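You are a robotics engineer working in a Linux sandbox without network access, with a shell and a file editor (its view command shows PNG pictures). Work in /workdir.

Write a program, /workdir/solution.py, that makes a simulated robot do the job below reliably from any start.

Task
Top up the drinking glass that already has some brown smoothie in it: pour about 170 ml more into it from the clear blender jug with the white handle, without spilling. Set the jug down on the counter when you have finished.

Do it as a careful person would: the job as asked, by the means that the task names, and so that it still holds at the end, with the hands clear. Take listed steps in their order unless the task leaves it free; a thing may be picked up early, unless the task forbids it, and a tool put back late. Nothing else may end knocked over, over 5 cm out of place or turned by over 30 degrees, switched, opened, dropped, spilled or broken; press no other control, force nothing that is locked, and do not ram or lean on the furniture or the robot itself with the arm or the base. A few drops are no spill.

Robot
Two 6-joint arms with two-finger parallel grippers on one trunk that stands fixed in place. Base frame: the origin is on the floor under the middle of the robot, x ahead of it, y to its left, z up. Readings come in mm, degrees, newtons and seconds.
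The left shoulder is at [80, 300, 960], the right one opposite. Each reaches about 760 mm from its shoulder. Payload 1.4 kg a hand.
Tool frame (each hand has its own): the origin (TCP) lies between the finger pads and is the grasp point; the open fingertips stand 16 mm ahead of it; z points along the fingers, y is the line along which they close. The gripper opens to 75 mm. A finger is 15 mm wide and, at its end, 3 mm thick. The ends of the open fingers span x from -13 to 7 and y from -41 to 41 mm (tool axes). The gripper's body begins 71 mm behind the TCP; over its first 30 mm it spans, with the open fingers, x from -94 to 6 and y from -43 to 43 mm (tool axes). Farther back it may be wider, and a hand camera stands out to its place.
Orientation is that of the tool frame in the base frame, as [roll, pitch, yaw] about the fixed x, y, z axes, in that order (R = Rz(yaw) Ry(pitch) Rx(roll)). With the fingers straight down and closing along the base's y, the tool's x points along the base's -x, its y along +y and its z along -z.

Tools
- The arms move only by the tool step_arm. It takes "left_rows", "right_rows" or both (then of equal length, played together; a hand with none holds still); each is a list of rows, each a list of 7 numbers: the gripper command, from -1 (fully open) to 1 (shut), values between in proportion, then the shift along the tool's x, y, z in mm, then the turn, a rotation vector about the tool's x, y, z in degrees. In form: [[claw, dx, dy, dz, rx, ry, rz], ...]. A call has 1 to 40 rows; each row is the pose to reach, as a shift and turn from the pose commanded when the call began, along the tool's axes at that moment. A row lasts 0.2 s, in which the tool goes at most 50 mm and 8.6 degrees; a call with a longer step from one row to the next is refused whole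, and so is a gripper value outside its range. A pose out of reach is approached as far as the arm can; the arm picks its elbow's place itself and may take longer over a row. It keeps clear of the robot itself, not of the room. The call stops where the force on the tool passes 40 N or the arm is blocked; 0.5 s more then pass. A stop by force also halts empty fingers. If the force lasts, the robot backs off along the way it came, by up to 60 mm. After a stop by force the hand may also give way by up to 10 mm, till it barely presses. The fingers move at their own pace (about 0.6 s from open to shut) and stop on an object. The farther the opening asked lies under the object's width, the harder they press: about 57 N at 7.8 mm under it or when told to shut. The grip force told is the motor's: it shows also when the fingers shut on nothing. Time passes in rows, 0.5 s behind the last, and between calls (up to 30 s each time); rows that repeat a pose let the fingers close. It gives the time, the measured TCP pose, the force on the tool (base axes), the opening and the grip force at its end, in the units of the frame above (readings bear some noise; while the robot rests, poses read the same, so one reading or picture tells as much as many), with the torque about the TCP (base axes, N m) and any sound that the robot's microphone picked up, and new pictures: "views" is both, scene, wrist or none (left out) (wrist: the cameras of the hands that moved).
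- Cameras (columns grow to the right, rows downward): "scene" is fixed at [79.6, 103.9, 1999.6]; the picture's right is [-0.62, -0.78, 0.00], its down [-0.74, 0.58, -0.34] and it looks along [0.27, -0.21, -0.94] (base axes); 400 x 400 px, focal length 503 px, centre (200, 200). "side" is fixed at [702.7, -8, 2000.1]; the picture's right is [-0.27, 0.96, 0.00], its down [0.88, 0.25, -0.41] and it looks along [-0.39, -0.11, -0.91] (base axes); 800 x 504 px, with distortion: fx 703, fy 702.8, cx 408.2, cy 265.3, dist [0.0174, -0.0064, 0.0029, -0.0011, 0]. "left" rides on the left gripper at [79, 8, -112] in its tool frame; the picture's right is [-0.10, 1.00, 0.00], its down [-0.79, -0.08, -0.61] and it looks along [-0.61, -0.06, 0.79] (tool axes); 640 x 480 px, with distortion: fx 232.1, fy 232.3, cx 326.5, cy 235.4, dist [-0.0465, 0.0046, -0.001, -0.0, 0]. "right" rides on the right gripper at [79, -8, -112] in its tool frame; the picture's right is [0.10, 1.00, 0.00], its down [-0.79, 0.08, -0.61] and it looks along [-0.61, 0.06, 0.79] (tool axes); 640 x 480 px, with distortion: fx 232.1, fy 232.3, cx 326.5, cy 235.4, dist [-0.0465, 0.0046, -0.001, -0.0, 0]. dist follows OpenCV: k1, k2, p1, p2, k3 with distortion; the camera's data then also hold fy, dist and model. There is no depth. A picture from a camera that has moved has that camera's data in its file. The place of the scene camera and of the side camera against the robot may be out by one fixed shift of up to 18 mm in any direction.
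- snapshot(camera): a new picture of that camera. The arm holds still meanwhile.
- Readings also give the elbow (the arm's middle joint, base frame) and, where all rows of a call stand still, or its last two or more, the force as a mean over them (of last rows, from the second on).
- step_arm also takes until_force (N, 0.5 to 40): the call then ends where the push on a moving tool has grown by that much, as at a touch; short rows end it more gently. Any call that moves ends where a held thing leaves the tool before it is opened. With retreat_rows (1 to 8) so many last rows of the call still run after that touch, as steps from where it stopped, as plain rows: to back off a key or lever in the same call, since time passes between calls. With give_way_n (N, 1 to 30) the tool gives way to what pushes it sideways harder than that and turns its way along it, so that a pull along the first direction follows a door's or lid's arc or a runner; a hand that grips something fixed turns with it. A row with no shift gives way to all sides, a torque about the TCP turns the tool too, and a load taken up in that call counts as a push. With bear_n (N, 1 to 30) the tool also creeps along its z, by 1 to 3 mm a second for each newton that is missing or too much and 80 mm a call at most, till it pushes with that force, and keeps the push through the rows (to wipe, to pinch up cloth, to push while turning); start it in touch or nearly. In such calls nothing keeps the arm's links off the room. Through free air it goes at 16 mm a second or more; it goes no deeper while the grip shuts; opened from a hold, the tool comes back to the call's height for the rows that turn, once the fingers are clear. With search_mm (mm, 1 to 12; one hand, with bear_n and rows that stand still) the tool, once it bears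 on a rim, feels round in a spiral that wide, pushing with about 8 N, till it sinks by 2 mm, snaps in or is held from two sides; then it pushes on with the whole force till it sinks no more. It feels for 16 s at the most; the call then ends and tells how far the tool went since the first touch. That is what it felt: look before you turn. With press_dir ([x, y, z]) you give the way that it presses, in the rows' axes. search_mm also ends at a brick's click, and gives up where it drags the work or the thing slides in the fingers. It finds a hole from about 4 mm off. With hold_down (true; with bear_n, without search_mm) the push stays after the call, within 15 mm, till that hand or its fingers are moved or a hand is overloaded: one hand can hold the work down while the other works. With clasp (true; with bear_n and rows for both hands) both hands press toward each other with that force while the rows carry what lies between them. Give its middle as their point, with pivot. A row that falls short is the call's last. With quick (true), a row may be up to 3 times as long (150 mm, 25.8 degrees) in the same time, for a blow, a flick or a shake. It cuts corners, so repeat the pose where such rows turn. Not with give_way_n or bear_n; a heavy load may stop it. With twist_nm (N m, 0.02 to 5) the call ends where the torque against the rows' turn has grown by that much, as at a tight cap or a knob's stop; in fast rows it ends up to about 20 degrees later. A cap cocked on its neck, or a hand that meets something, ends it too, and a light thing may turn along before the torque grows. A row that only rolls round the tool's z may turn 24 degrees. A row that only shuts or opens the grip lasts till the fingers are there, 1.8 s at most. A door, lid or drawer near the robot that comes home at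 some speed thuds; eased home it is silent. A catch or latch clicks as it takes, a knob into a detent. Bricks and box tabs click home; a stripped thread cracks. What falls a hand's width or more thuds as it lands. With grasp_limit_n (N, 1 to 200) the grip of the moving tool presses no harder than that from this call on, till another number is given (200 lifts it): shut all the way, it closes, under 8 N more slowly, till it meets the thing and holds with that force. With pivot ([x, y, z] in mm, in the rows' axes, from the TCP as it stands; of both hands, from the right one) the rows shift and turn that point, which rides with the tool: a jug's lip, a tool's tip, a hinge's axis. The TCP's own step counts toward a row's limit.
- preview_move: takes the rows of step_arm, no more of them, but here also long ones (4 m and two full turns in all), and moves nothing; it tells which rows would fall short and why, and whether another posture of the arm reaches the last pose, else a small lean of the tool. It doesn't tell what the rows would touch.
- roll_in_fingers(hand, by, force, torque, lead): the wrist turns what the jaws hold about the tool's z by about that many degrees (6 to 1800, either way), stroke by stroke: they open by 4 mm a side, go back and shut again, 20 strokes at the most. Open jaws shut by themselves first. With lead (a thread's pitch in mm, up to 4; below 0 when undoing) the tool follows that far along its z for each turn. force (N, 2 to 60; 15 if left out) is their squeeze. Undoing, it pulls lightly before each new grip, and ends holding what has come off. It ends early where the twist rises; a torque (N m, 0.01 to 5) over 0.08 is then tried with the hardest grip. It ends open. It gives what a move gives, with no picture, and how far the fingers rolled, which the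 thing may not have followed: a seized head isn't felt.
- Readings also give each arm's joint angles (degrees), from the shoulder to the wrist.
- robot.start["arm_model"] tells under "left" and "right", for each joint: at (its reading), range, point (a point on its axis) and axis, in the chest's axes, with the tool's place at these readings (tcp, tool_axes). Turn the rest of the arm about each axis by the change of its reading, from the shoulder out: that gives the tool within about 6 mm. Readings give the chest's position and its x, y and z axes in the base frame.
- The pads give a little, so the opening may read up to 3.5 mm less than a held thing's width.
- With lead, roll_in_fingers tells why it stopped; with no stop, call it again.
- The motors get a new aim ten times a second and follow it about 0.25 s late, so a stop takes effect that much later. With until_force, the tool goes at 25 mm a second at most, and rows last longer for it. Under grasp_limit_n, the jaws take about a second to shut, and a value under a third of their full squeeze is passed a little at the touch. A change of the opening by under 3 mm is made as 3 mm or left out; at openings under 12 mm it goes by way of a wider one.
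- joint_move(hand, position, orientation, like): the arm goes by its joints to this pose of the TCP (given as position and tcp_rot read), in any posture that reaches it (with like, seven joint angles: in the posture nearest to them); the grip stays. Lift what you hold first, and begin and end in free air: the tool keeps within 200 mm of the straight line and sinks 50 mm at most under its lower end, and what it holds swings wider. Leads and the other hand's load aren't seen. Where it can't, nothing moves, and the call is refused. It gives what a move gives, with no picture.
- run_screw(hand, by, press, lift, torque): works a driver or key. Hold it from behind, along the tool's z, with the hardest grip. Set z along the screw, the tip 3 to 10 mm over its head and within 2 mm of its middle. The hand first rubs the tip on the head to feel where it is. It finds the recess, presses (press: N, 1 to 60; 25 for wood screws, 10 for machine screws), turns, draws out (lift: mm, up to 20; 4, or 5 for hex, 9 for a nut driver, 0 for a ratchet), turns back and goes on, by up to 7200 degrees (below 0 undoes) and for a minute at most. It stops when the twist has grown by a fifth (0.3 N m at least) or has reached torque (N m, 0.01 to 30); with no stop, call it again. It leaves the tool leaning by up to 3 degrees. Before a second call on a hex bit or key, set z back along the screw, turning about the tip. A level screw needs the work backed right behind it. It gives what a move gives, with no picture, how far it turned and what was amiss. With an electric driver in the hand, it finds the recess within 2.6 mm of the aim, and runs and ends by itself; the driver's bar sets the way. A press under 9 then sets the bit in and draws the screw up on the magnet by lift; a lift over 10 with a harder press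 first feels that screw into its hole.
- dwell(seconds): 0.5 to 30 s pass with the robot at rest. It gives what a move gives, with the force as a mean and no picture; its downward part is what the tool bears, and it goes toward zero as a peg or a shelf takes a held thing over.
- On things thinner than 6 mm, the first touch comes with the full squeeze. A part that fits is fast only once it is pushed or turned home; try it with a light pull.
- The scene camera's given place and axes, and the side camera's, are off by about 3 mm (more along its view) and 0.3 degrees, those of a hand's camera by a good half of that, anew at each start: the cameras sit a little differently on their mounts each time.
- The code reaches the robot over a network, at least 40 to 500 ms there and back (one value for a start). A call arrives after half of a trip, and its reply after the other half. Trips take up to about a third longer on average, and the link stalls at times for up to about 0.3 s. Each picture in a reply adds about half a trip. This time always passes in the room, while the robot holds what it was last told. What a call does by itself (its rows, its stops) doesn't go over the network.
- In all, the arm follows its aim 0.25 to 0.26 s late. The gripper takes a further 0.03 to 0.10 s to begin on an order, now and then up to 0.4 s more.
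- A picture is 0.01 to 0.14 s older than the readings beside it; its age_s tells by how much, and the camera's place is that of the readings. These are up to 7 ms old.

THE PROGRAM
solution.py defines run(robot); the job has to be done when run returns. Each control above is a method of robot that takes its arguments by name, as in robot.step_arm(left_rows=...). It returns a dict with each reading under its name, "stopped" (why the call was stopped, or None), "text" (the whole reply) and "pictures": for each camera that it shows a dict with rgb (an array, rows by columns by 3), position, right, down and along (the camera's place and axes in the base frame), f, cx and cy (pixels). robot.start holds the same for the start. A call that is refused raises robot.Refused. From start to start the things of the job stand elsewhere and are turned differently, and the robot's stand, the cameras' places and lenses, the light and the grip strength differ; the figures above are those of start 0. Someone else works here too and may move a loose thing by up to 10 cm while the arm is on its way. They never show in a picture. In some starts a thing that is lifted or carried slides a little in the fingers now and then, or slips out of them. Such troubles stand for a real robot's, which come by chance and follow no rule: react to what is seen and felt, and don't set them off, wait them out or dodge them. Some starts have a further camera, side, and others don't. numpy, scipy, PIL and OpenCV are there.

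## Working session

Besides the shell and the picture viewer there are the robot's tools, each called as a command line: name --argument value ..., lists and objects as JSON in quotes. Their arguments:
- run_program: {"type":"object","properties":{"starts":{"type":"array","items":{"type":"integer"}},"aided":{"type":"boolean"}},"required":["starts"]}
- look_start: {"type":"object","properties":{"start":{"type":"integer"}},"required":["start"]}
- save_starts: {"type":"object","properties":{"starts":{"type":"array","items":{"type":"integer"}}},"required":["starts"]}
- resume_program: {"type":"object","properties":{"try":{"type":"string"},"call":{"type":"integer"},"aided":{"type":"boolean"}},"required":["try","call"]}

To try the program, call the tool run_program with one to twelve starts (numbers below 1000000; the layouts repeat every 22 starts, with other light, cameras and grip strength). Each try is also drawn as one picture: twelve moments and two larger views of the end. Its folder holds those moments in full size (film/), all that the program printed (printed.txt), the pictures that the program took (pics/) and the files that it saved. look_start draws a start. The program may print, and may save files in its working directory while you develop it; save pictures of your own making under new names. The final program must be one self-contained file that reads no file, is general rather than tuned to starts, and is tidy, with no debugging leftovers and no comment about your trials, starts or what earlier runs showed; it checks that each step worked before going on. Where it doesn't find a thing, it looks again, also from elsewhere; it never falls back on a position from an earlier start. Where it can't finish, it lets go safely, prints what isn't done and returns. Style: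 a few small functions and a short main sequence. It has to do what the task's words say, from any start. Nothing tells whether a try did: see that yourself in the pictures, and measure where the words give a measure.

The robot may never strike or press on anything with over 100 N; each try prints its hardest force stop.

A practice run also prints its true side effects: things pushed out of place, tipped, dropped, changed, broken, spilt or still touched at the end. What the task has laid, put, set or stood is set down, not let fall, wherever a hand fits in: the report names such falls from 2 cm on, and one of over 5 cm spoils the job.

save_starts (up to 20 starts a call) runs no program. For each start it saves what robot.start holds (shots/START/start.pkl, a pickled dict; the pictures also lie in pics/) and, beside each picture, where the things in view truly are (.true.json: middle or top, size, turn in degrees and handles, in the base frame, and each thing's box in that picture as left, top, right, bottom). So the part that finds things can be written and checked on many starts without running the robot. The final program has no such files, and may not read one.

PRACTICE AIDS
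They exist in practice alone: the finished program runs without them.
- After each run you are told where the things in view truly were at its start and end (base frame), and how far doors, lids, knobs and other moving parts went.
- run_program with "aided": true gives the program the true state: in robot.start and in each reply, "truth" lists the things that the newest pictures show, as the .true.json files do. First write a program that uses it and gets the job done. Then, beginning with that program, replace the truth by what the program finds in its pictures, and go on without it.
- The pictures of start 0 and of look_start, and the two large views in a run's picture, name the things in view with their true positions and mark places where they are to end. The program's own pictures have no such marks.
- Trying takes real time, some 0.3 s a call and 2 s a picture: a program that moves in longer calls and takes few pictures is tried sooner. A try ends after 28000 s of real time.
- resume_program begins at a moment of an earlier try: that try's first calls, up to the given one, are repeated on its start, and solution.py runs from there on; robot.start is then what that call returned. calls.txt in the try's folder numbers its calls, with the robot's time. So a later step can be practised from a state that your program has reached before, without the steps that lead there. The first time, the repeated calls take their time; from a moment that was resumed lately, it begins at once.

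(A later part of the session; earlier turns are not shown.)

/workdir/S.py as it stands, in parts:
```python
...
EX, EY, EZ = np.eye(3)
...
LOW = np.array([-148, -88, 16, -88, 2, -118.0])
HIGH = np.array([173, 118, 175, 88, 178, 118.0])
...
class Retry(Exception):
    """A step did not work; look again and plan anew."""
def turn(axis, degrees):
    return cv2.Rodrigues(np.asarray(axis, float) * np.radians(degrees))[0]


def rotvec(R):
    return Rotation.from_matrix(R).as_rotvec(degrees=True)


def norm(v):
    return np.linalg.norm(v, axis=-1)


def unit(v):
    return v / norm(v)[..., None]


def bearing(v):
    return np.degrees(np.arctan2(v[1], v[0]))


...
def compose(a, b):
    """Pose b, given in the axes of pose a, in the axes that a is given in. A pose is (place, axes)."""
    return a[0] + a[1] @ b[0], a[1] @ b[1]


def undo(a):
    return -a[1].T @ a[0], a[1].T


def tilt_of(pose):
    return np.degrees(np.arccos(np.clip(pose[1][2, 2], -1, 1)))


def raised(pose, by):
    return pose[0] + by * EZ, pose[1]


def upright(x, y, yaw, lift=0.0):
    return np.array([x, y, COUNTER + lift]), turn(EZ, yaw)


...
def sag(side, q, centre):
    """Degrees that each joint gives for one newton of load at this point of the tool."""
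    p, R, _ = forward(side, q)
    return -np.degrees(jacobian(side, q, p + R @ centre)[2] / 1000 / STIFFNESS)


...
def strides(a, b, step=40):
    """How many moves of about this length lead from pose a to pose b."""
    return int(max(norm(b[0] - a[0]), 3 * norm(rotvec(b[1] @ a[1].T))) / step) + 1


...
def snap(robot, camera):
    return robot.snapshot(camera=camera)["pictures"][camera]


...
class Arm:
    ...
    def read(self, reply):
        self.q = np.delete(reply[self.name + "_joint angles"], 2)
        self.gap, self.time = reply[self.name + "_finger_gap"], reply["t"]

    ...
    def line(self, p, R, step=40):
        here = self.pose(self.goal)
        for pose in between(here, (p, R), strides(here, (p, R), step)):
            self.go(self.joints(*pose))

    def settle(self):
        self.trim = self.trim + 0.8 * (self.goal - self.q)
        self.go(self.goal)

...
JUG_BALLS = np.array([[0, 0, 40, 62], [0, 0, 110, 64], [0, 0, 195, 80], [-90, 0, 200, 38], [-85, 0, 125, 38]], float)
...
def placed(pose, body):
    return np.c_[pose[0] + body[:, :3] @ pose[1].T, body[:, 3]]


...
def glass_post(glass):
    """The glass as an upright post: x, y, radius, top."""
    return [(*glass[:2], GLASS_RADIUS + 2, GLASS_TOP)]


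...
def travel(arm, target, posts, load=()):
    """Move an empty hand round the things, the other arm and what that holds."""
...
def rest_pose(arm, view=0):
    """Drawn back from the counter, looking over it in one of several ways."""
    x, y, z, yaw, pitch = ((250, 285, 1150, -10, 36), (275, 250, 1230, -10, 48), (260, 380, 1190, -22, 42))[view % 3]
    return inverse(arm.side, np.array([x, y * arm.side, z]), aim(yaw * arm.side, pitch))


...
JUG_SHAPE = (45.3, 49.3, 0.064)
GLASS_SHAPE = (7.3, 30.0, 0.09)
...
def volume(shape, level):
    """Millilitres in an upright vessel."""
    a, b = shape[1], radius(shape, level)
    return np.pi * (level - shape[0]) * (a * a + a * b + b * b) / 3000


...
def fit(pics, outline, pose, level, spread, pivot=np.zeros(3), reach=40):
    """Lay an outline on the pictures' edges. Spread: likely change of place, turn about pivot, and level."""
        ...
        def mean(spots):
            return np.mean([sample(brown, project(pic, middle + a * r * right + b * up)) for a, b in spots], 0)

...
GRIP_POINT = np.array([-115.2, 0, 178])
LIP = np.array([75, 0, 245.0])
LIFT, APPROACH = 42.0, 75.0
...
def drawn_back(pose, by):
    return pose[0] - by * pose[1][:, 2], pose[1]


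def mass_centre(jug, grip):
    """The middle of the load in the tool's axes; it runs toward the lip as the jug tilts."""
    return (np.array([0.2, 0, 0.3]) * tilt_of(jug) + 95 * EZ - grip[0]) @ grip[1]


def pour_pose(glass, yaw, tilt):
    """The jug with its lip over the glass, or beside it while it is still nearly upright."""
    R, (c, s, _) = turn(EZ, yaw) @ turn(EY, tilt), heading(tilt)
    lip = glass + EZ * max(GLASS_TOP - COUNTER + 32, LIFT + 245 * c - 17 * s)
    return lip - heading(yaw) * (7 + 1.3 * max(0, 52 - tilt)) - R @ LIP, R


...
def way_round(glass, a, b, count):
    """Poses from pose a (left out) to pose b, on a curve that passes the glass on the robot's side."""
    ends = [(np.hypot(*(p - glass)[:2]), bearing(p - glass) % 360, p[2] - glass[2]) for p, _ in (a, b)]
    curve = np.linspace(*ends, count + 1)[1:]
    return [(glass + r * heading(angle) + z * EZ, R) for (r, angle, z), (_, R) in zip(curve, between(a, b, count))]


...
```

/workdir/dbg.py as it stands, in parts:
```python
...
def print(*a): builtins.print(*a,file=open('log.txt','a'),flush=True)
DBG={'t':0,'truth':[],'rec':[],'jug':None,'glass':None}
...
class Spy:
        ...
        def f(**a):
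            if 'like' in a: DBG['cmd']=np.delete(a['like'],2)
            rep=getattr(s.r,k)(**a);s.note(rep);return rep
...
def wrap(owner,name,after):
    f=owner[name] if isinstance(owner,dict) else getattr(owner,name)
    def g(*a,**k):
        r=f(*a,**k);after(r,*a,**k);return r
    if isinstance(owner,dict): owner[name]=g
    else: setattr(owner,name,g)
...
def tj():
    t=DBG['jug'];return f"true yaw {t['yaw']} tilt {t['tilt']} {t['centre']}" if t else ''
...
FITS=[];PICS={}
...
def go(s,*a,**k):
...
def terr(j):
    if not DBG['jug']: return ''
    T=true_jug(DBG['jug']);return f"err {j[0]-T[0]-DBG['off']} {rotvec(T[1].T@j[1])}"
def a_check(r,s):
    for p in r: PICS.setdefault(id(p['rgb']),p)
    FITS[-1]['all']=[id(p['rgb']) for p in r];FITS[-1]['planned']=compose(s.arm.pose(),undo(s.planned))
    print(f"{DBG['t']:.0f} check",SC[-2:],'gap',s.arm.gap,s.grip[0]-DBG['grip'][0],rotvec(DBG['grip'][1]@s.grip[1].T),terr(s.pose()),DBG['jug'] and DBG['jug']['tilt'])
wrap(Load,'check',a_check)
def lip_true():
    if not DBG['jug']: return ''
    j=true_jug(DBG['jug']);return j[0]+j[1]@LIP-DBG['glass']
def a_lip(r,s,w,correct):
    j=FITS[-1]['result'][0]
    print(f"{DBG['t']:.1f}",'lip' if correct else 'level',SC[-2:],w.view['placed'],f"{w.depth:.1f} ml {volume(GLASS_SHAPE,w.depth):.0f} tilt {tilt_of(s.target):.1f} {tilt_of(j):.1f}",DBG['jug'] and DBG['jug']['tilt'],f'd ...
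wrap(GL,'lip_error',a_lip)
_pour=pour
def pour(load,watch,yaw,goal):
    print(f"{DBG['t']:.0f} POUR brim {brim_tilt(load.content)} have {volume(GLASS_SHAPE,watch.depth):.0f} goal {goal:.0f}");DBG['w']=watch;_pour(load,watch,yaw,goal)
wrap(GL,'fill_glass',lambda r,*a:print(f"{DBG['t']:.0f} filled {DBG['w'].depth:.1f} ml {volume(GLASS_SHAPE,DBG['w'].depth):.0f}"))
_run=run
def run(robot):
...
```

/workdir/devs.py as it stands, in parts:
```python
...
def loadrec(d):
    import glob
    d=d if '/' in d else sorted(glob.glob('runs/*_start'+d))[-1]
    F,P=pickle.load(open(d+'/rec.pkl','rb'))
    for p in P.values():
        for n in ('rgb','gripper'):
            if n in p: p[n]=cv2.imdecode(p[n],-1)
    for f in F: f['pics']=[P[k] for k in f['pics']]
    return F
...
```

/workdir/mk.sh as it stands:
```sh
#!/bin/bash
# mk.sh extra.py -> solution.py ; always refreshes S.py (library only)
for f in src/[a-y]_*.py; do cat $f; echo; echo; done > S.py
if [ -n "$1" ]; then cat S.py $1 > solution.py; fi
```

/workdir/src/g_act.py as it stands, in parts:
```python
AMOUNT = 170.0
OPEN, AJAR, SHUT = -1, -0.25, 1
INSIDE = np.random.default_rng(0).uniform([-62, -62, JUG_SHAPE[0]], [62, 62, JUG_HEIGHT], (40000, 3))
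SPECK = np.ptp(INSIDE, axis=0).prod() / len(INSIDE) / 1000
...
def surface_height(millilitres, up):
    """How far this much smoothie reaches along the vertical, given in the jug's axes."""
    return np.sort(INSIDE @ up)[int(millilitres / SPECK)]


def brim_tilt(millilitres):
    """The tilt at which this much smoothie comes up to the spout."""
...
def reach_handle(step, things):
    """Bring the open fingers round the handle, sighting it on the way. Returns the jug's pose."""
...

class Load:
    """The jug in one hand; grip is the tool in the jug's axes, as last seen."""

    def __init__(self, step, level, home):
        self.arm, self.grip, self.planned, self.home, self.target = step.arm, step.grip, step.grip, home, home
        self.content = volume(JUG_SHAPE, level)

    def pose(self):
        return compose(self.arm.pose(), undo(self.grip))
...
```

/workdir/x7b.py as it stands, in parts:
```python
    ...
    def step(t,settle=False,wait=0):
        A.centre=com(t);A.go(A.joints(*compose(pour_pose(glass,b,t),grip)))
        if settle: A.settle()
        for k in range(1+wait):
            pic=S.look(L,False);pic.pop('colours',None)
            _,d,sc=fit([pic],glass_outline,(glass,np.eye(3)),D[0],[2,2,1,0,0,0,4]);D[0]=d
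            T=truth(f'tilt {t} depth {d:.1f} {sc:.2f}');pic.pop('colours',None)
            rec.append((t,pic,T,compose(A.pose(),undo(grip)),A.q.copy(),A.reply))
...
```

View /workdir/v/a.png

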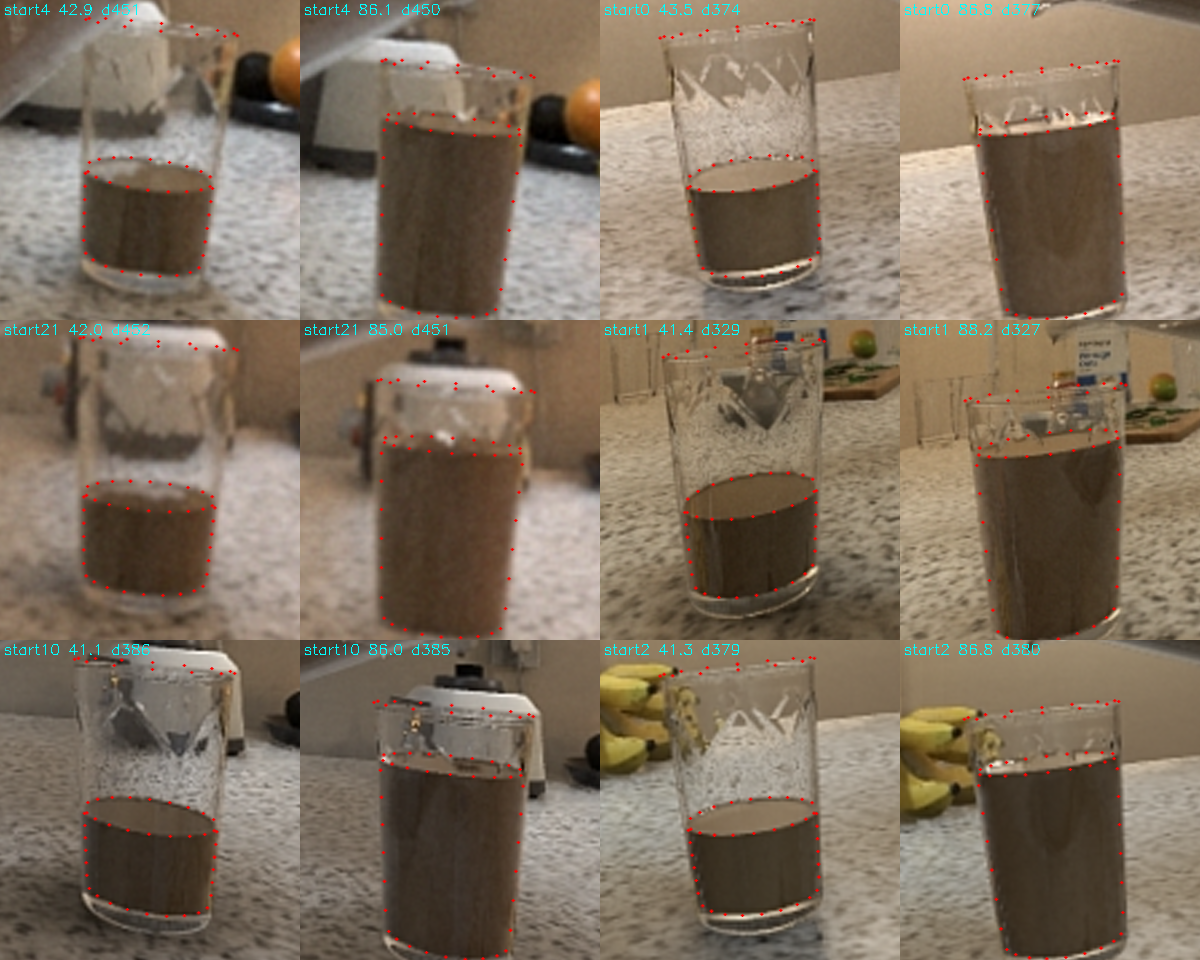

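```bash
cd /workdir && cat > pg2.py <<'E'
from devs import *
import sys,glob
V=lambda d:volume(GLASS_SHAPE,d)
res=[]
for d in sorted(sum([glob.glob(f'runs/{a}_*') for a in sys.argv[1:]],[])):
    F=loadrec(d);G=[f for f in F if f['outline']=='glass_outline' and len(f['pics'])==1]
    P=[f for f in G if f['args'][0][0]==1]
    if not P: continue
    J=[f['result'][1] for f in F if f['outline']=='jug_outline' and len(f['pics'])==3 and f['args'][0][5]==4]
    jd=(volume(JUG_SHAPE,np.mean(J[:2]))-volume(JUG_SHAPE,J[-1]))*1.015
    last=max([f for f in F if f['outline']=='glass_outline' and len(f['pics'])==3][-8:],key=lambda f:f['result'][2])
    g0=P[0]['start'][0];ray=unit(g0[0]-P[0]['pics'][0]['position'])
    out=[]
    for sp in ([1,1,1,0,0,0,6],[.3,.3,.3,0,0,0,6],[0,0,0,0,0,0,6]):
        a=fit(P[0]['pics'],glass_outline,g0,P[0]['start'][1],sp);b=fit(P[-1]['pics'],glass_outline,g0,P[-1]['start'][1],sp)
        out.append(V(b[1])-V(a[1]))
    p0,p1=P[0]['pics'][0],P[-1]['pics'][0]
    out.append(V(P[-1]['result'][1])-V(P[0]['result'][1]))
    tr=(jd+V(last['result'][1])-106)/2
    res.append(np.array(out)-tr)
    print(d[5:],f"jug {jd:.0f} survey {V(last['result'][1])-106:.0f}",np.array(out)-tr,'drift',P[-1]['result'][0][0]-g0[0],round((P[-1]['result'][0][0]-g0[0])@ray,1),'z0',round(g0[0][2],1))
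print(np.mean(res,0),np.std(res,0))
E
python3 pg2.py 035
```

```text
035_start0 jug 165 survey 177 [ 1.2  2.2  2.2 -2.2] drift [ 2.7 -0.4  0.8] 2.3 z0 940.9
035_start1 jug 178 survey 177 [3.5 1.8 0.1 4.7] drift [-1.7  1.9 -0.5] -2.1 z0 940.1
035_start10 jug 164 survey 167 [6.6 1.7 0.1 7.9] drift [-0.9 -1.2 -1.6] -0.8 z0 941.2
035_start2 jug 173 survey 175 [4.3 8.  8.5 2.1] drift [1.4 0.8 0.8] 1.0 z0 941.7
035_start21 jug 158 survey 161 [6.2 4.2 3.9 6.6] drift [ 2.1 -1.3 -0.8] -0.6 z0 939.6
035_start4 jug 158 survey 155 [12.  14.3 14.8 11.4] drift [-0.1 -1.   0.8] -1.1 z0 938.5
[5.6 5.4 4.9 5.1] [3.4 4.5 5.3 4.3]
```

```bash
cd /workdir && cat >> devs.py <<'E'
def true_jug(t):
    c=np.array(t['centre']);h=np.array(t['handles'][0])
    def res(x):
        R=turn(EZ,x[0])@turn(EY,x[1])@turn(EX,x[2])
        return np.r_[(c+R@[-90,0,54]-h)/0.5,((bearing(R[:,0])-t['yaw']+180)%360-180)/0.3,(np.degrees(np.arccos(R[2,2]))-t['tilt'])/0.3]
    x=min((least_squares(res,[t['yaw'],s*t['tilt']+.1,0.1]) for s in (1,-1)),key=lambda r:r.cost).x
    R=turn(EZ,x[0])@turn(EY,x[1])@turn(EX,x[2]);return c-R@[-27,0,122.5],R
E
sed -i "s/    for f in F: f\['pics'\]=\[P\[k\] for k in f\['pics'\]\]/    for f in F: f['pics']=[P[k] for k in f['pics']];f['all']=[P[k] for k in f.get('all',[])]/" devs.py
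cat > p16.py <<'E'
from devs import *
import glob,sys
E=[]
for d in sorted(glob.glob(f'runs/{sys.argv[1]}_*')):
    F=loadrec(d);g=max([f for f in F if f['outline']=='glass_outline'][:8],key=lambda f:f['result'][2]);off=g['result'][0][0]-g['glass'];e=[]
    for f in F:
        if f['all']:
            T=true_jug(f['jug']);row=[]
            for pics in (f['all'][1:],f['all'],f['all'][2:]):
                for sps in ([[4,4,5,3,3,3,2],[4,4,5,10,10,10,2]],[[4,4,7,8,8,8,2]]):
                    j,l,sc=max((fit(pics,jug_outline,f['planned'],f['start'][1],sp,GRIP_POINT) for sp in sps),key=lambda r:r[2])
                    row.append([norm(j[0]-T[0]-off),norm(rotvec(T[1].T@j[1])),sc*100])
            e.append(row)
    e=np.array(e);E.append(e);print(d[5:],len(e),'max pos',e[:,:,0].max(0),'max ang',e[:,:,1].max(0),'minsc',e[:,:,2].min(0).round())
E=np.vstack(E);print(E.mean(0).T)
E
python3 p16.py 035
```

```text
035_start0 14 max pos [12.1 12.5 10.2 10.3 35.2 30. ] max ang [ 3.9  3.8  3.   8.4 23.1 22.6] minsc [29. 28. 24. 23. 17. 17.]
035_start1 27 max pos [13.9 10.8 13.5 13.4 26.6 36.6] max ang [ 4.   3.8  5.7  5.  18.9 13.7] minsc [33. 33. 27. 27. 31. 24.]
035_start10 16 max pos [ 9.2  8.5 10.5 11.1 56.2 60.5] max ang [ 4.   3.3  8.6  9.1 14.3 18.4] minsc [31. 31. 25. 24. 31. 29.]
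035_start2 12 max pos [16.6 15.7 17.8 17.9 19.3 20.2] max ang [7.4 7.3 7.3 7.6 7.9 8.2] minsc [36. 36. 31. 31. 42. 42.]
035_start21 24 max pos [28.7 24.4 26.1 26.6 91.1 88.4] max ang [33.9 22.3 22.8 23.1 26.3 24.9] minsc [23. 22. 21. 19. 16. 17.]
035_start4 22 max pos [ 9.   9.1 11.1  9.5 79.4 86.1] max ang [ 3.2  2.6  3.8  3.5 20.5 22.8] minsc [35. 35. 25. 28. 29. 26.]
[[ 7.6  7.2  8.   7.7 17.9 22. ]
 [ 2.9  2.7  3.5  3.5  7.1  7.9]
 [35.5 35.4 29.5 29.4 36.9 36.4]]
```

```bash
cd /workdir && sed 's/  */ /g' runs/035_start21/log.txt | grep -E "check|PLAN|filled| lip " | cut -c1-150 | tail -29
```

```text
38 check [0.27, 0.3] gap 17.3 [4.9 4.4 2.3] [ 1.5 -1.5 3.9] err [-11. 0.5 1.4] [-0.1 -0.1 2.5] 4
PLAN L+ p10 s0 POUR 30 (2.82)
80 check [0.28, 0.28] gap 16.1 [3.6 1.4 6.5] [ 1.3 -3.9 -0.8] err [-6.7 -4.5 -0.3] [-1.3 1.2 2.6] 3
82 check [0.28, 0.29] gap 16.1 [4.2 1.6 7.2] [ 4.1 -4.3 -4.1] err [-7. -2.1 -1.6] [ 1.1 0.5 -0.5] 1
84 check [0.31, 0.3] gap 16.1 [ 1.6 3.3 10.4] [ 4.1 -5.1 -3.1] err [-6.9 -1.4 -0.5] [ 1.4 0. -0.3] 2
86 check [0.3, 0.3] gap 16.1 [1.9 2.3 7.4] [ 2.6 -3.9 -1.2] err [-5.1 -2.4 -0.8] [-0.6 0.9 2.4] 1
88 check [0.27, 0.29] gap 16.1 [2.3 0.7 7.7] [ 4.8 -3.4 -5.3] err [-6.7 -3.5 -2.4] [ 1.7 1.1 -2.3] 1
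90 check [0.31, 0.3] gap 16.0 [-0. 0.3 6.1] [ 6.6 -2.8 -0. ] err [-7.2 -4.7 -1.4] [-1.1 2. 2.3] 3
91 check [0.34, 0.34] gap 16.0 [ 0. -1.1 6.9] [ 7. -2.2 -1. ] err [-5.7 -2.1 -2.6] [-0.6 1.7 1.3] 2
93 check [0.35, 0.33] gap 16.0 [-0.3 -0.5 9.1] [ 8. -3.3 -1.6] err [-4.2 0.5 -1.9] [0.6 0.4 0.1] 1
95 check [0.31, 0.29] gap 16.0 [-2.1 -1.5 5.9] [ 7.7 -1.8 -1. ] err [-5.2 -2.9 -1.9] [-1.1 1.8 1. ] 1
97 check [0.26, 0.28] gap 16.0 [-1.1 -1.5 -3.9] [ 8.7 3.6 -2.8] err [-19.2 -11.1 -2.2] [ 0.2 6.6 -1.4] 2
103.4 lip [0.46, 0.49] True 42.0 ml 109 tilt 0.0 5.3 6 d 15 seen [-73.8 -43.2 291. ] true [-73.2 -34.5 291.2]
104.9 lip [0.46, 0.44] True 42.0 ml 109 tilt 10.3 8.6 10 d 6 seen [-62.7 -29.4 286.7] true [-56.4 -26.5 281.4]
106.5 lip [0.47, 0.35] True 42.0 ml 109 tilt 20.7 20.5 21 d 2 seen [-43.2 -24.1 265.9] true [-38.3 -21.9 259.6]
108.0 lip [0.47, 0.31] True 42.0 ml 109 tilt 31.0 31.3 31 d 2 seen [-30.6 -14.6 242.9] true [-27.6 -10.5 236.9]
109.4 lip [0.46, 0.35] True 42.0 ml 109 tilt 41.3 40.9 41 d 5 seen [-20.6 -3.8 213.3] true [-16.8 -3. 207.6]
110.9 lip [0.46, 0.34] True 42.0 ml 109 tilt 51.7 52.9 52 d 3 seen [ -7.3 -2.9 176.8] true [ -1.4 -4.4 174.1]
112.4 lip [0.47, 0.33] True 42.0 ml 109 tilt 62.0 63.3 62 d 4 seen [-10.7 0.1 140.4] true [ -3. -4.2 140. ]
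113.8 lip [0.46, 0.33] True 42.0 ml 109 tilt 62.0 61.2 60 d 2 seen [ -5. -1.2 151.8] true [ 3.3 -4.4 150.3]
153 filled 85.0 ml 275
153 check [0.26, 0.26] gap 16.0 [-8. 1.4 3.5] [6.6 0.6 0.3] err [-7.7 -4.6 -5.5] [-1. 4.4 1.8] 5
155 check [0.31, 0.31] gap 16.0 [-3.2 1. 6. ] [ 7.8 -0.7 -2.7] err [-3.8 -4.9 -5.8] [-0.2 2.9 -0.6] 5
157 check [0.33, 0.33] gap 16.0 [-3.3 1.3 7.6] [ 8.1 -1.6 -2.3] err [-2.4 -4.9 -5.7] [-0.2 2.2 -0.3] 3
159 check [0.31, 0.31] gap 16.0 [1.1 2.3 7.1] [ 7.7 -2.3 -1.8] err [-4.4 -8.2 -4.8] [-0.5 2.1 0. ] 3
160 check [0.3, 0.3] gap 16.0 [1.7 4.3 8.8] [ 7.9 -4. -1.2] err [-3.6 -5.2 -3.6] [0. 0.6 0.6] 2
162 check [0.25, 0.24] gap 16.0 [ 0.5 1.6 10. ] [11. -2.7 -3.6] err [-5.8 -6.2 -4.6] [-0.5 1.7 1.4] 2
164 check [0.28, 0.28] gap 16.0 [ 2.1 1.8 10.6] [10.2 -3.8 -3. ] err [-3.7 -6.3 -3.7] [-1.5 0.8 2.7] 2
166 check [0.28, 0.28] gap 16.0 [ 2. 2.9 11. ] [10.1 -4.1 -2.7] err [-4. -6.8 -3.3] [-1. 0.8 2.2] 1
```

```bash
cd /workdir && python3 - <<'E'
s=open('src/g_act.py').read()
a=s.index('class Load')
s=s[:a]+'''def lip_of(jug):
    return jug[0] + jug[1] @ LIP


class Load:
    """The jug in one hand; grip is the tool in the jug's axes, as last seen."""

    def __init__(self, step, level, home):
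        self.arm, self.grip, self.planned, self.home, self.target = step.arm, step.grip, step.grip, home, home
        self.content, self.trouble = volume(JUG_SHAPE, level), None

    def pose(self):
        return compose(self.arm.pose(), undo(self.grip))

    def held(self):
        return self.arm.gap > 8

    def joints(self, jug, weight):
        """Joint angles for this pose; at the joints' limits the jug's turn gives way first, its place last."""
        def misfit(q):
            p, R = compose(self.arm.pose(q), undo(self.grip))
            return np.r_[p - jug[0], rotvec(R @ jug[1].T) * [3, 3, 0.5]]

        q = self.arm.joints(*compose(jug, self.grip))
        give = weight * sag(self.arm.side, q, self.arm.centre)
        low, high = LOW + 1 + np.maximum(give, 0), HIGH - 1 + np.minimum(give, 0)
        return least_squares(misfit, np.clip(q, low + 0.1, high - 0.1), bounds=(low, high)).x

    def move(self, jug, share=1.0, gain=0.5):
        """Bring the jug to this pose, bearing this share of its weight."""
        arm, self.target, weight = self.arm, jug, share * (5 + 0.0103 * self.content)
        arm.centre = mass_centre(jug, self.grip)
        try:
            arm.go(self.joints(jug, weight), weight)
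        except Retry as trouble:
            self.trouble = trouble
        arm.trim = arm.trim + gain * (arm.goal - arm.q)

    def sight(self, pic):
        """The jug's pose by the other hand's picture and the scene camera's; None where they do not show it."""
        pics, best = [pic, snap(self.arm.robot, "scene")], (0.18, None)
        for grip, swing, doubt in ((self.grip, 3, 0), (self.planned, 8, 0.02)):
            guess = compose(self.arm.pose(), undo(grip))
            level = surface_height(self.content, guess[1][2])
            jug, _, score = fit(pics, jug_outline, guess, level, [4, 4, 6, swing, swing, swing, 3], GRIP_POINT)
            best = max(best, (score - doubt, jug), key=lambda seen: seen[0])
        return best[1]

    def check(self, pic=None):
        """See how the jug sits in the fingers."""
        jug = self.sight(pic or self.arm.other.look(False))
        if jug:
            self.grip = compose(undo(jug), self.arm.pose())
        return jug

    def require_firm(self):
        shift, swing = self.grip[0] - self.planned[0], rotvec(self.grip[1] @ self.planned[1].T)
        if self.trouble or not self.held() or norm(shift) > 25 or norm(swing) > 21:
            raise self.trouble or Retry("the jug has slipped in the fingers")


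def pick_up(load):
    load.arm.grip(SHUT)
    load.require_firm()
    start = load.pose()
    for share, lift in ((0.3, 1), (0.6, 3), (0.88, 5), (1, 25)):
        load.move(raised(start, lift), share, 0)
    for _ in range(2):
        load.check()
        load.require_firm()
        load.move(raised(load.home, LIFT))


def carry(load, glass, jug):
    """Carry the jug round the glass to this pose, stopping for a look at it after each stride."""
    for pose in way_round(glass, load.target, jug, strides(load.target, jug)):
        load.move(pose)
        load.check()
        yield


class Watch:
    """The free hand's camera at its lookout. Keeps the glass's place and level as this camera has them."""

    def __init__(self, load, lookout, things):
        self.arm, self.glass, self.depth = load.arm.other, things.glass, things.depth
        travel(self.arm, lookout, glass_post(self.glass), [placed(load.pose(), JUG_BALLS)])
        self.arm.settle()
        self.look(True)

    def look(self, anew):
        """Millilitres in the glass. Anew, the camera's place and the glass's are found afresh."""
        if anew:
            self.view = self.arm.look()
        else:
            self.view = dict(self.view, rgb=snap(self.arm.robot, self.arm.name)["rgb"])
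            del self.view["colours"]
        spread = [6, 6, 3, 0, 0, 0, 2] if anew else [1, 1, 1, 0, 0, 0, 6]
        glass, self.depth, score = fit([self.view], glass_outline, (self.glass, np.eye(3)), self.depth, spread)
        if score < 0.2:
            raise Retry("the glass is not to be seen where it was")
        self.glass = glass[0] if anew else self.glass
        return volume(GLASS_SHAPE, self.depth - GAUGE_BIAS)


def take_aim(load, watch, yaw):
    """Tilt the jug till the smoothie is nearly at the spout, with the lip over the glass."""
    last = brim_tilt(load.content) - 6
    for i, tilt in enumerate([*np.linspace(0, last, 7), *[last] * 6]):
        load.move(pour_pose(watch.glass, yaw, tilt))
        watch.look(True)
        jug = load.check(watch.view)
        load.require_firm()
        if not jug:
            break
        if i > 6 and norm(lip_of(jug) - lip_of(pour_pose(watch.glass, yaw, tilt))) < 9:
            return
    raise Retry("the lip is not seen to come to rest over the glass")


def hold_lip(load, watch):
    """Keep the lip over the glass should the jug slide a little in the fingers."""
    guess, jug = load.pose(), load.sight(watch.view)
    if not jug or norm(lip_of(jug) - lip_of(load.target)) > 25:
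        raise Retry("the jug has shifted over the glass")
    load.grip = (load.grip[0] - 0.3 * (lip_of(jug) - lip_of(guess)) @ guess[1], load.grip[1])
    load.require_firm()


def pour(load, watch, yaw, goal):
    """Tilt on, keeping a gentle stream, till the glass is about to hold the goal; then stop the stream."""
    tilt, amount, rate = tilt_of(load.target), watch.look(False), 0
    total, limit = load.content + amount, brim_tilt(load.content + amount - goal) + 6
    while amount + 0.9 * rate < goal:
        hold_lip(load, watch)
        tilt += np.clip(0.07 * (np.clip((goal - amount) / 5, 7, 18) - rate), -3, 1.2)
        if tilt > limit:
            raise Retry("the level in the glass does not rise as it should")
        then, had = load.arm.time, amount
        load.move(pour_pose(watch.glass, yaw, tilt), gain=0.3)
        amount = watch.look(False)
        rate, load.content = (amount - had) / (load.arm.time - then), total - amount
    for _ in range(2):
        load.move(pour_pose(watch.glass, yaw, tilt - 5))


def fill_glass(load, step, things, goal):
    """Pour under the other hand's eye till the glass holds the goal, and right the jug again."""
    glass = things.glass
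    try:
        watch = Watch(load, step.lookout, things)
        glass = watch.glass
        take_aim(load, watch, step.yaw)
        for _ in range(3):
            if watch.look(False) < goal - 8:
                pour(load, watch, step.yaw, goal)
    finally:
        tilt = tilt_of(load.target)
        for tilt in np.linspace(tilt, 0, int(tilt / 11) + 2)[1:]:
            load.move(pour_pose(glass, step.yaw, tilt))
        travel(step.arm.other, rest_pose(step.arm.other), glass_post(glass), [placed(load.pose(), JUG_BALLS)])


def put_down(load, glass):
    """Take the jug to its home, lower it onto the counter and hand its weight over."""
    load.check()
    for _ in carry(load, glass, raised(load.home, LIFT)):
        if not load.held():
            return
    for lift in (25, 14, 10):
        load.move(raised(load.home, lift))
    for lift in (5, 0):
        load.move(raised(load.home, lift), 1, 0)
    trim = load.arm.trim
    for share in (0.67, 0.33, 0):
        load.arm.trim = share * trim
        load.move(load.home, share, 0)


def let_go(arm):
    arm.weight, arm.trim = 0.0, np.zeros(6)
    arm.grip(AJAR)
    arm.line(*drawn_back(arm.pose(), APPROACH))


def use_jug(step, things, goal):
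    """Take the jug, pour from it or turn it for a better grip, and set it down again whatever happens."""
    jug = reach_handle(step, things)
    load = Load(step, things.level, upright(*jug[0][:2], bearing(jug[1][:, 0])))
    try:
        pick_up(load)
        if step.lookout is None:
            load.home = upright(*jug[0][:2], step.yaw)
        else:
            for _ in carry(load, things.glass, pour_pose(things.glass, step.yaw, 0)):
                load.require_firm()
            fill_glass(load, step, things, goal)
    finally:
        if load.held() and load.arm.weight:
            put_down(load, things.glass)
        let_go(step.arm)
'''
s=s.replace("AMOUNT = 170.0\n","AMOUNT = 170.0\nGAUGE_BIAS = 1.5\n")
open('src/g_act.py','w').write(s)
s=open('dbg.py').read()
a=s.index("def a_check");b=s.index('_pour=pour')
s=s[:a]+'''def lip_true():
    if not DBG['jug']: return ''
    j=true_jug(DBG['jug']);return j[0]+j[1]@LIP-DBG['glass']
def a_sight(j,s,pic):
    FITS[-1]['all']=FITS[-1]['pics'];FITS[-1]['planned']=compose(s.arm.pose(),undo(s.planned));w=DBG.get('w')
    if not j: return print(f"{DBG['t']:.0f} sight None",SC[-2:],tj())
    g=compose(undo(j),s.arm.pose());tt=DBG['jug'] and DBG['jug']['tilt']
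    if w and pic is w.view: print(f"{DBG['t']:.1f} lip",SC[-3:],int(pic['placed']),f"{w.depth:.1f} ml {volume(GLASS_SHAPE,w.depth-GAUGE_BIAS):.0f} tilt {tilt_of(s.target):.1f} {tilt_of(j):.1f}",tt,'seen',lip_of(j)-w.glass,'true',lip_true(),g[0]-DBG['grip'][0],rotvec(DBG['grip'][1]@g[1].T))
    else: print(f"{DBG['t']:.0f} check",SC[-2:],'gap',s.arm.gap,g[0]-DBG['grip'][0],rotvec(DBG['grip'][1]@g[1].T),terr(j),tt)
wrap(Load,'sight',a_sight)
wrap(Watch,'look',lambda r,w,a:DBG.update(w=w))
'''+s[b:]
s=s.replace("volume(GLASS_SHAPE,DBG['w'].depth)","volume(GLASS_SHAPE,DBG['w'].depth-GAUGE_BIAS)").replace("have {volume(GLASS_SHAPE,watch.depth)","have {volume(GLASS_SHAPE,watch.depth-GAUGE_BIAS)")
open('dbg.py','w').write(s)
E
./mk.sh dbg.py; python3 -c "import solution"
```

```text
(no output)
```

run_program --starts '[3,5,6,7,8,9,11,12]' --aided true

```text
start 3: the program ran to its end; ended at 211 s after 229 calls; force stops 0; side effects: none; picture: runs/036_start3/film.png
truly, at the start (base frame, mm): blender jug middle [521.0, -297.0, 1063.0], turned 124.0 degrees; patterned glass middle [547.0, 56.0, 997.0], turned -136.0 degrees; pulse button middle [653.0, 490.0, 986.0], slid to -0.0 (shut 0.0, open 4.0); top left drawer middle [624.0, 395.0, 813.0], slid to 0.0 (shut 0.0, open 475.0); blender speed dial middle [647.0, 550.0, 993.0], turned to 0.0 degrees (shut 0.0, open 135.0)
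truly, at the end (base frame, mm): blender jug middle [518.0, -297.0, 1063.0], turned 125.0 degrees; patterned glass middle [547.0, 56.0, 997.0], turned -136.0 degrees; pulse button middle [653.0, 490.0, 986.0], slid to -0.0 (shut 0.0, open 4.0); blender speed dial middle [647.0, 550.0, 993.0], turned to 0.0 degrees (shut 0.0, open 135.0)
truly, parts that move: pulse button slides from 0 (shut) to 4 (open) mm: -0 at the start, -0 to -0 on the way, -0 at the end; top left drawer slides from 0 (shut) to 475 (open) mm: 0 at the start, 0 to 0 on the way, 0 at the end; blender speed dial turns from 0 (shut) to 135 (open) degrees: 0 at the start, 0 to 0 on the way, 0 at the end

start 5: the program ran to its end; ended at 268 s after 268 calls; force stops 0; side effects: none; picture: runs/036_start5/film.png
truly, at the start (base frame, mm): blender jug middle [640.0, -109.0, 1063.0], turned -102.0 degrees; patterned glass middle [597.0, 157.0, 997.0], turned -31.0 degrees; right counter cupboard door middle [527.0, -279.0, 530.0], turned to 0.0 degrees (shut 0.0, open 108.0)
truly, at the end (base frame, mm): blender jug middle [605.0, -132.0, 1063.0], turned -4.0 degrees; patterned glass middle [597.0, 157.0, 997.0], turned -31.0 degrees
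truly, parts that move: right counter cupboard door turns from 0 (shut) to 108 (open) degrees: 0 at the start, 0 to 0 on the way, 0 at the end

start 6: the program ran to its end; ended at 140 s after 224 calls; force stops 0; side effects: none; picture: runs/036_start6/film.png
truly, at the start (base frame, mm): blender jug middle [499.0, -85.0, 1063.0], turned -112.0 degrees; patterned glass middle [467.0, 123.0, 997.0], turned -110.0 degrees; top left drawer middle [574.0, 495.0, 813.0], slid to 0.0 (shut 0.0, open 475.0); pulse button middle [603.0, 590.0, 986.0], slid to -0.0 (shut 0.0, open 4.0); spinach leaf middle [643.0, -363.0, 960.0], turned -101.0 degrees; spinach leaf middle [656.0, -486.0, 958.0], turned -124.0 degrees; dish cloth middle [465.0, -828.0, 941.0], its own corners [[350.0, -784.0, 941.0], [351.0, -785.0, 943.0], [569.0, -769.0, 943.0], [569.0, -767.0, 941.0]], 52% lying open
truly, at the end (base frame, mm): blender jug middle [497.0, -86.0, 1063.0], turned -114.0 degrees; patterned glass middle [467.0, 123.0, 997.0], turned -110.0 degrees; spinach leaf middle [643.0, -363.0, 960.0], turned -101.0 degrees
truly, parts that move: top left drawer slides from 0 (shut) to 475 (open) mm: 0 at the start, 0 to 0 on the way, 0 at the end; pulse button slides from 0 (shut) to 4 (open) mm: -0 at the start, -0 to -0 on the way, -0 at the end

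start 7: the program ran to its end; ended at 103 s after 120 calls; force stops 0; side effects: jug tipped; spilled 517 ml or g; something was spilt; picture: runs/036_start7/film.png
truly, at the start (base frame, mm): blender jug middle [583.0, -163.0, 1063.0], turned 55.0 degrees; patterned glass middle [698.0, 181.0, 997.0], turned 56.0 degrees; top left drawer middle [624.0, 445.0, 813.0], slid to 0.0 (shut 0.0, open 475.0); pulse button middle [653.0, 540.0, 986.0], slid to -0.0 (shut 0.0, open 4.0)
truly, at the end (base frame, mm): blender jug middle [471.0, -301.0, 990.0], turned 30.0 degrees; patterned glass middle [698.0, 181.0, 997.0], turned 56.0 degrees; spinach leaf middle [446.0, -557.0, 944.0], turned -62.0 degrees
truly, parts that move: top left drawer slides from 0 (shut) to 475 (open) mm: 0 at the start, 0 to 0 on the way, 0 at the end; pulse button slides from 0 (shut) to 4 (open) mm: -0 at the start, -0 to -0 on the way, -0 at the end

start 8: the program ran to its end; ended at 401 s after 590 calls; force stops 0; side effects: none; picture: runs/036_start8/film.png
truly, at the start (base frame, mm): blender jug middle [572.0, -111.0, 1063.0], turned 115.0 degrees; patterned glass middle [646.0, 198.0, 997.0], turned 170.0 degrees; top left drawer middle [674.0, 445.0, 813.0], slid to 0.0 (shut 0.0, open 475.0); right counter cupboard door middle [477.0, -379.0, 530.0], turned to 0.0 degrees (shut 0.0, open 108.0)
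truly, at the end (base frame, mm): blender jug middle [543.0, -24.0, 1063.0], turned 11.0 degrees; patterned glass middle [646.0, 198.0, 997.0], turned 170.0 degrees
truly, parts that move: top left drawer slides from 0 (shut) to 475 (open) mm: 0 at the start, 0 to 0 on the way, 0 at the end; right counter cupboard door turns from 0 (shut) to 108 (open) degrees: 0 at the start, 0 to 0 on the way, 0 at the end

start 9: the program ran to its end; ended at 197 s after 282 calls; force stops 0; side effects: none; picture: runs/036_start9/film.png
truly, at the start (base frame, mm): blender jug middle [499.0, -82.0, 1063.0], turned -173.0 degrees; patterned glass middle [642.0, 155.0, 997.0], turned -49.0 degrees; top left drawer middle [574.0, 495.0, 813.0], slid to 0.0 (shut 0.0, open 475.0); spinach leaf middle [643.0, -363.0, 960.0], turned -101.0 degrees; spinach leaf middle [656.0, -486.0, 958.0], turned -124.0 degrees; pulse button middle [603.0, 590.0, 986.0], slid to -0.0 (shut 0.0, open 4.0); dish cloth middle [465.0, -828.0, 941.0], its own corners [[350.0, -784.0, 941.0], [351.0, -785.0, 943.0], [569.0, -769.0, 943.0], [569.0, -767.0, 941.0]], 52% lying open
truly, at the end (base frame, mm): blender jug middle [487.0, -73.0, 1063.0], turned -135.0 degrees; patterned glass middle [642.0, 155.0, 997.0], turned -49.0 degrees; spinach leaf middle [643.0, -363.0, 960.0], turned -101.0 degrees
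truly, parts that move: top left drawer slides from 0 (shut) to 475 (open) mm: 0 at the start, 0 to 0 on the way, 0 at the end; pulse button slides from 0 (shut) to 4 (open) mm: -0 at the start, -0 to -0 on the way, -0 at the end; blender speed dial turns from 0 (shut) to 135 (open) degrees: 0 at the start, 0 to 0 on the way, 0 at the end; drive coupling turns from 0 (shut) to 360 (open) degrees: 0 at the start, 0 to 0 on the way, 0 at the end

start 11: the program ran to its end; ended at 147 s after 182 calls; force stops 0; side effects: none; picture: runs/036_start11/film.png
truly, at the start (base frame, mm): blender jug middle [435.0, -259.0, 1063.0], turned -4.0 degrees; patterned glass middle [638.0, 80.0, 997.0], turned -23.0 degrees; pulse button middle [603.0, 490.0, 986.0], slid to -0.0 (shut 0.0, open 4.0); top left drawer middle [574.0, 395.0, 813.0], slid to 0.0 (shut 0.0, open 475.0); blender speed dial middle [597.0, 550.0, 993.0], turned to 0.0 degrees (shut 0.0, open 135.0); spinach leaf middle [643.0, -463.0, 960.0], turned -101.0 degrees; spinach leaf middle [656.0, -586.0, 958.0], turned -124.0 degrees; blender base middle [697.0, 525.0, 1005.0], turned -90.0 degrees
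truly, at the end (base frame, mm): blender jug middle [431.0, -259.0, 1063.0], turned -5.0 degrees; patterned glass middle [638.0, 80.0, 997.0], turned -23.0 degrees; pulse button middle [603.0, 490.0, 986.0], slid to -0.0 (shut 0.0, open 4.0)
truly, parts that move: pulse button slides from 0 (shut) to 4 (open) mm: -0 at the start, -0 to -0 on the way, -0 at the end; top left drawer slides from 0 (shut) to 475 (open) mm: 0 at the start, 0 to 0 on the way, 0 at the end; blender speed dial turns from 0 (shut) to 135 (open) degrees: 0 at the start, 0 to 0 on the way, 0 at the end

start 12: the program ran to its end; ended at 274 s after 454 calls; force stops 0; side effects: none; picture: runs/036_start12/film.png
truly, at the start (base frame, mm): blender jug middle [615.0, -85.0, 1063.0], turned 15.0 degrees; patterned glass middle [547.0, 169.0, 997.0], turned 123.0 degrees; top left drawer middle [624.0, 445.0, 813.0], slid to 0.0 (shut 0.0, open 475.0); pulse button middle [653.0, 540.0, 986.0], slid to -0.0 (shut 0.0, open 4.0)
truly, at the end (base frame, mm): blender jug middle [577.0, -49.0, 1063.0], turned 33.0 degrees; patterned glass middle [547.0, 169.0, 997.0], turned 123.0 degrees
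truly, parts that move: top left drawer slides from 0 (shut) to 475 (open) mm: 0 at the start, 0 to 0 on the way, 0 at the end; pulse button slides from 0 (shut) to 4 (open) mm: -0 at the start, -0 to -0 on the way, -0 at the end
```

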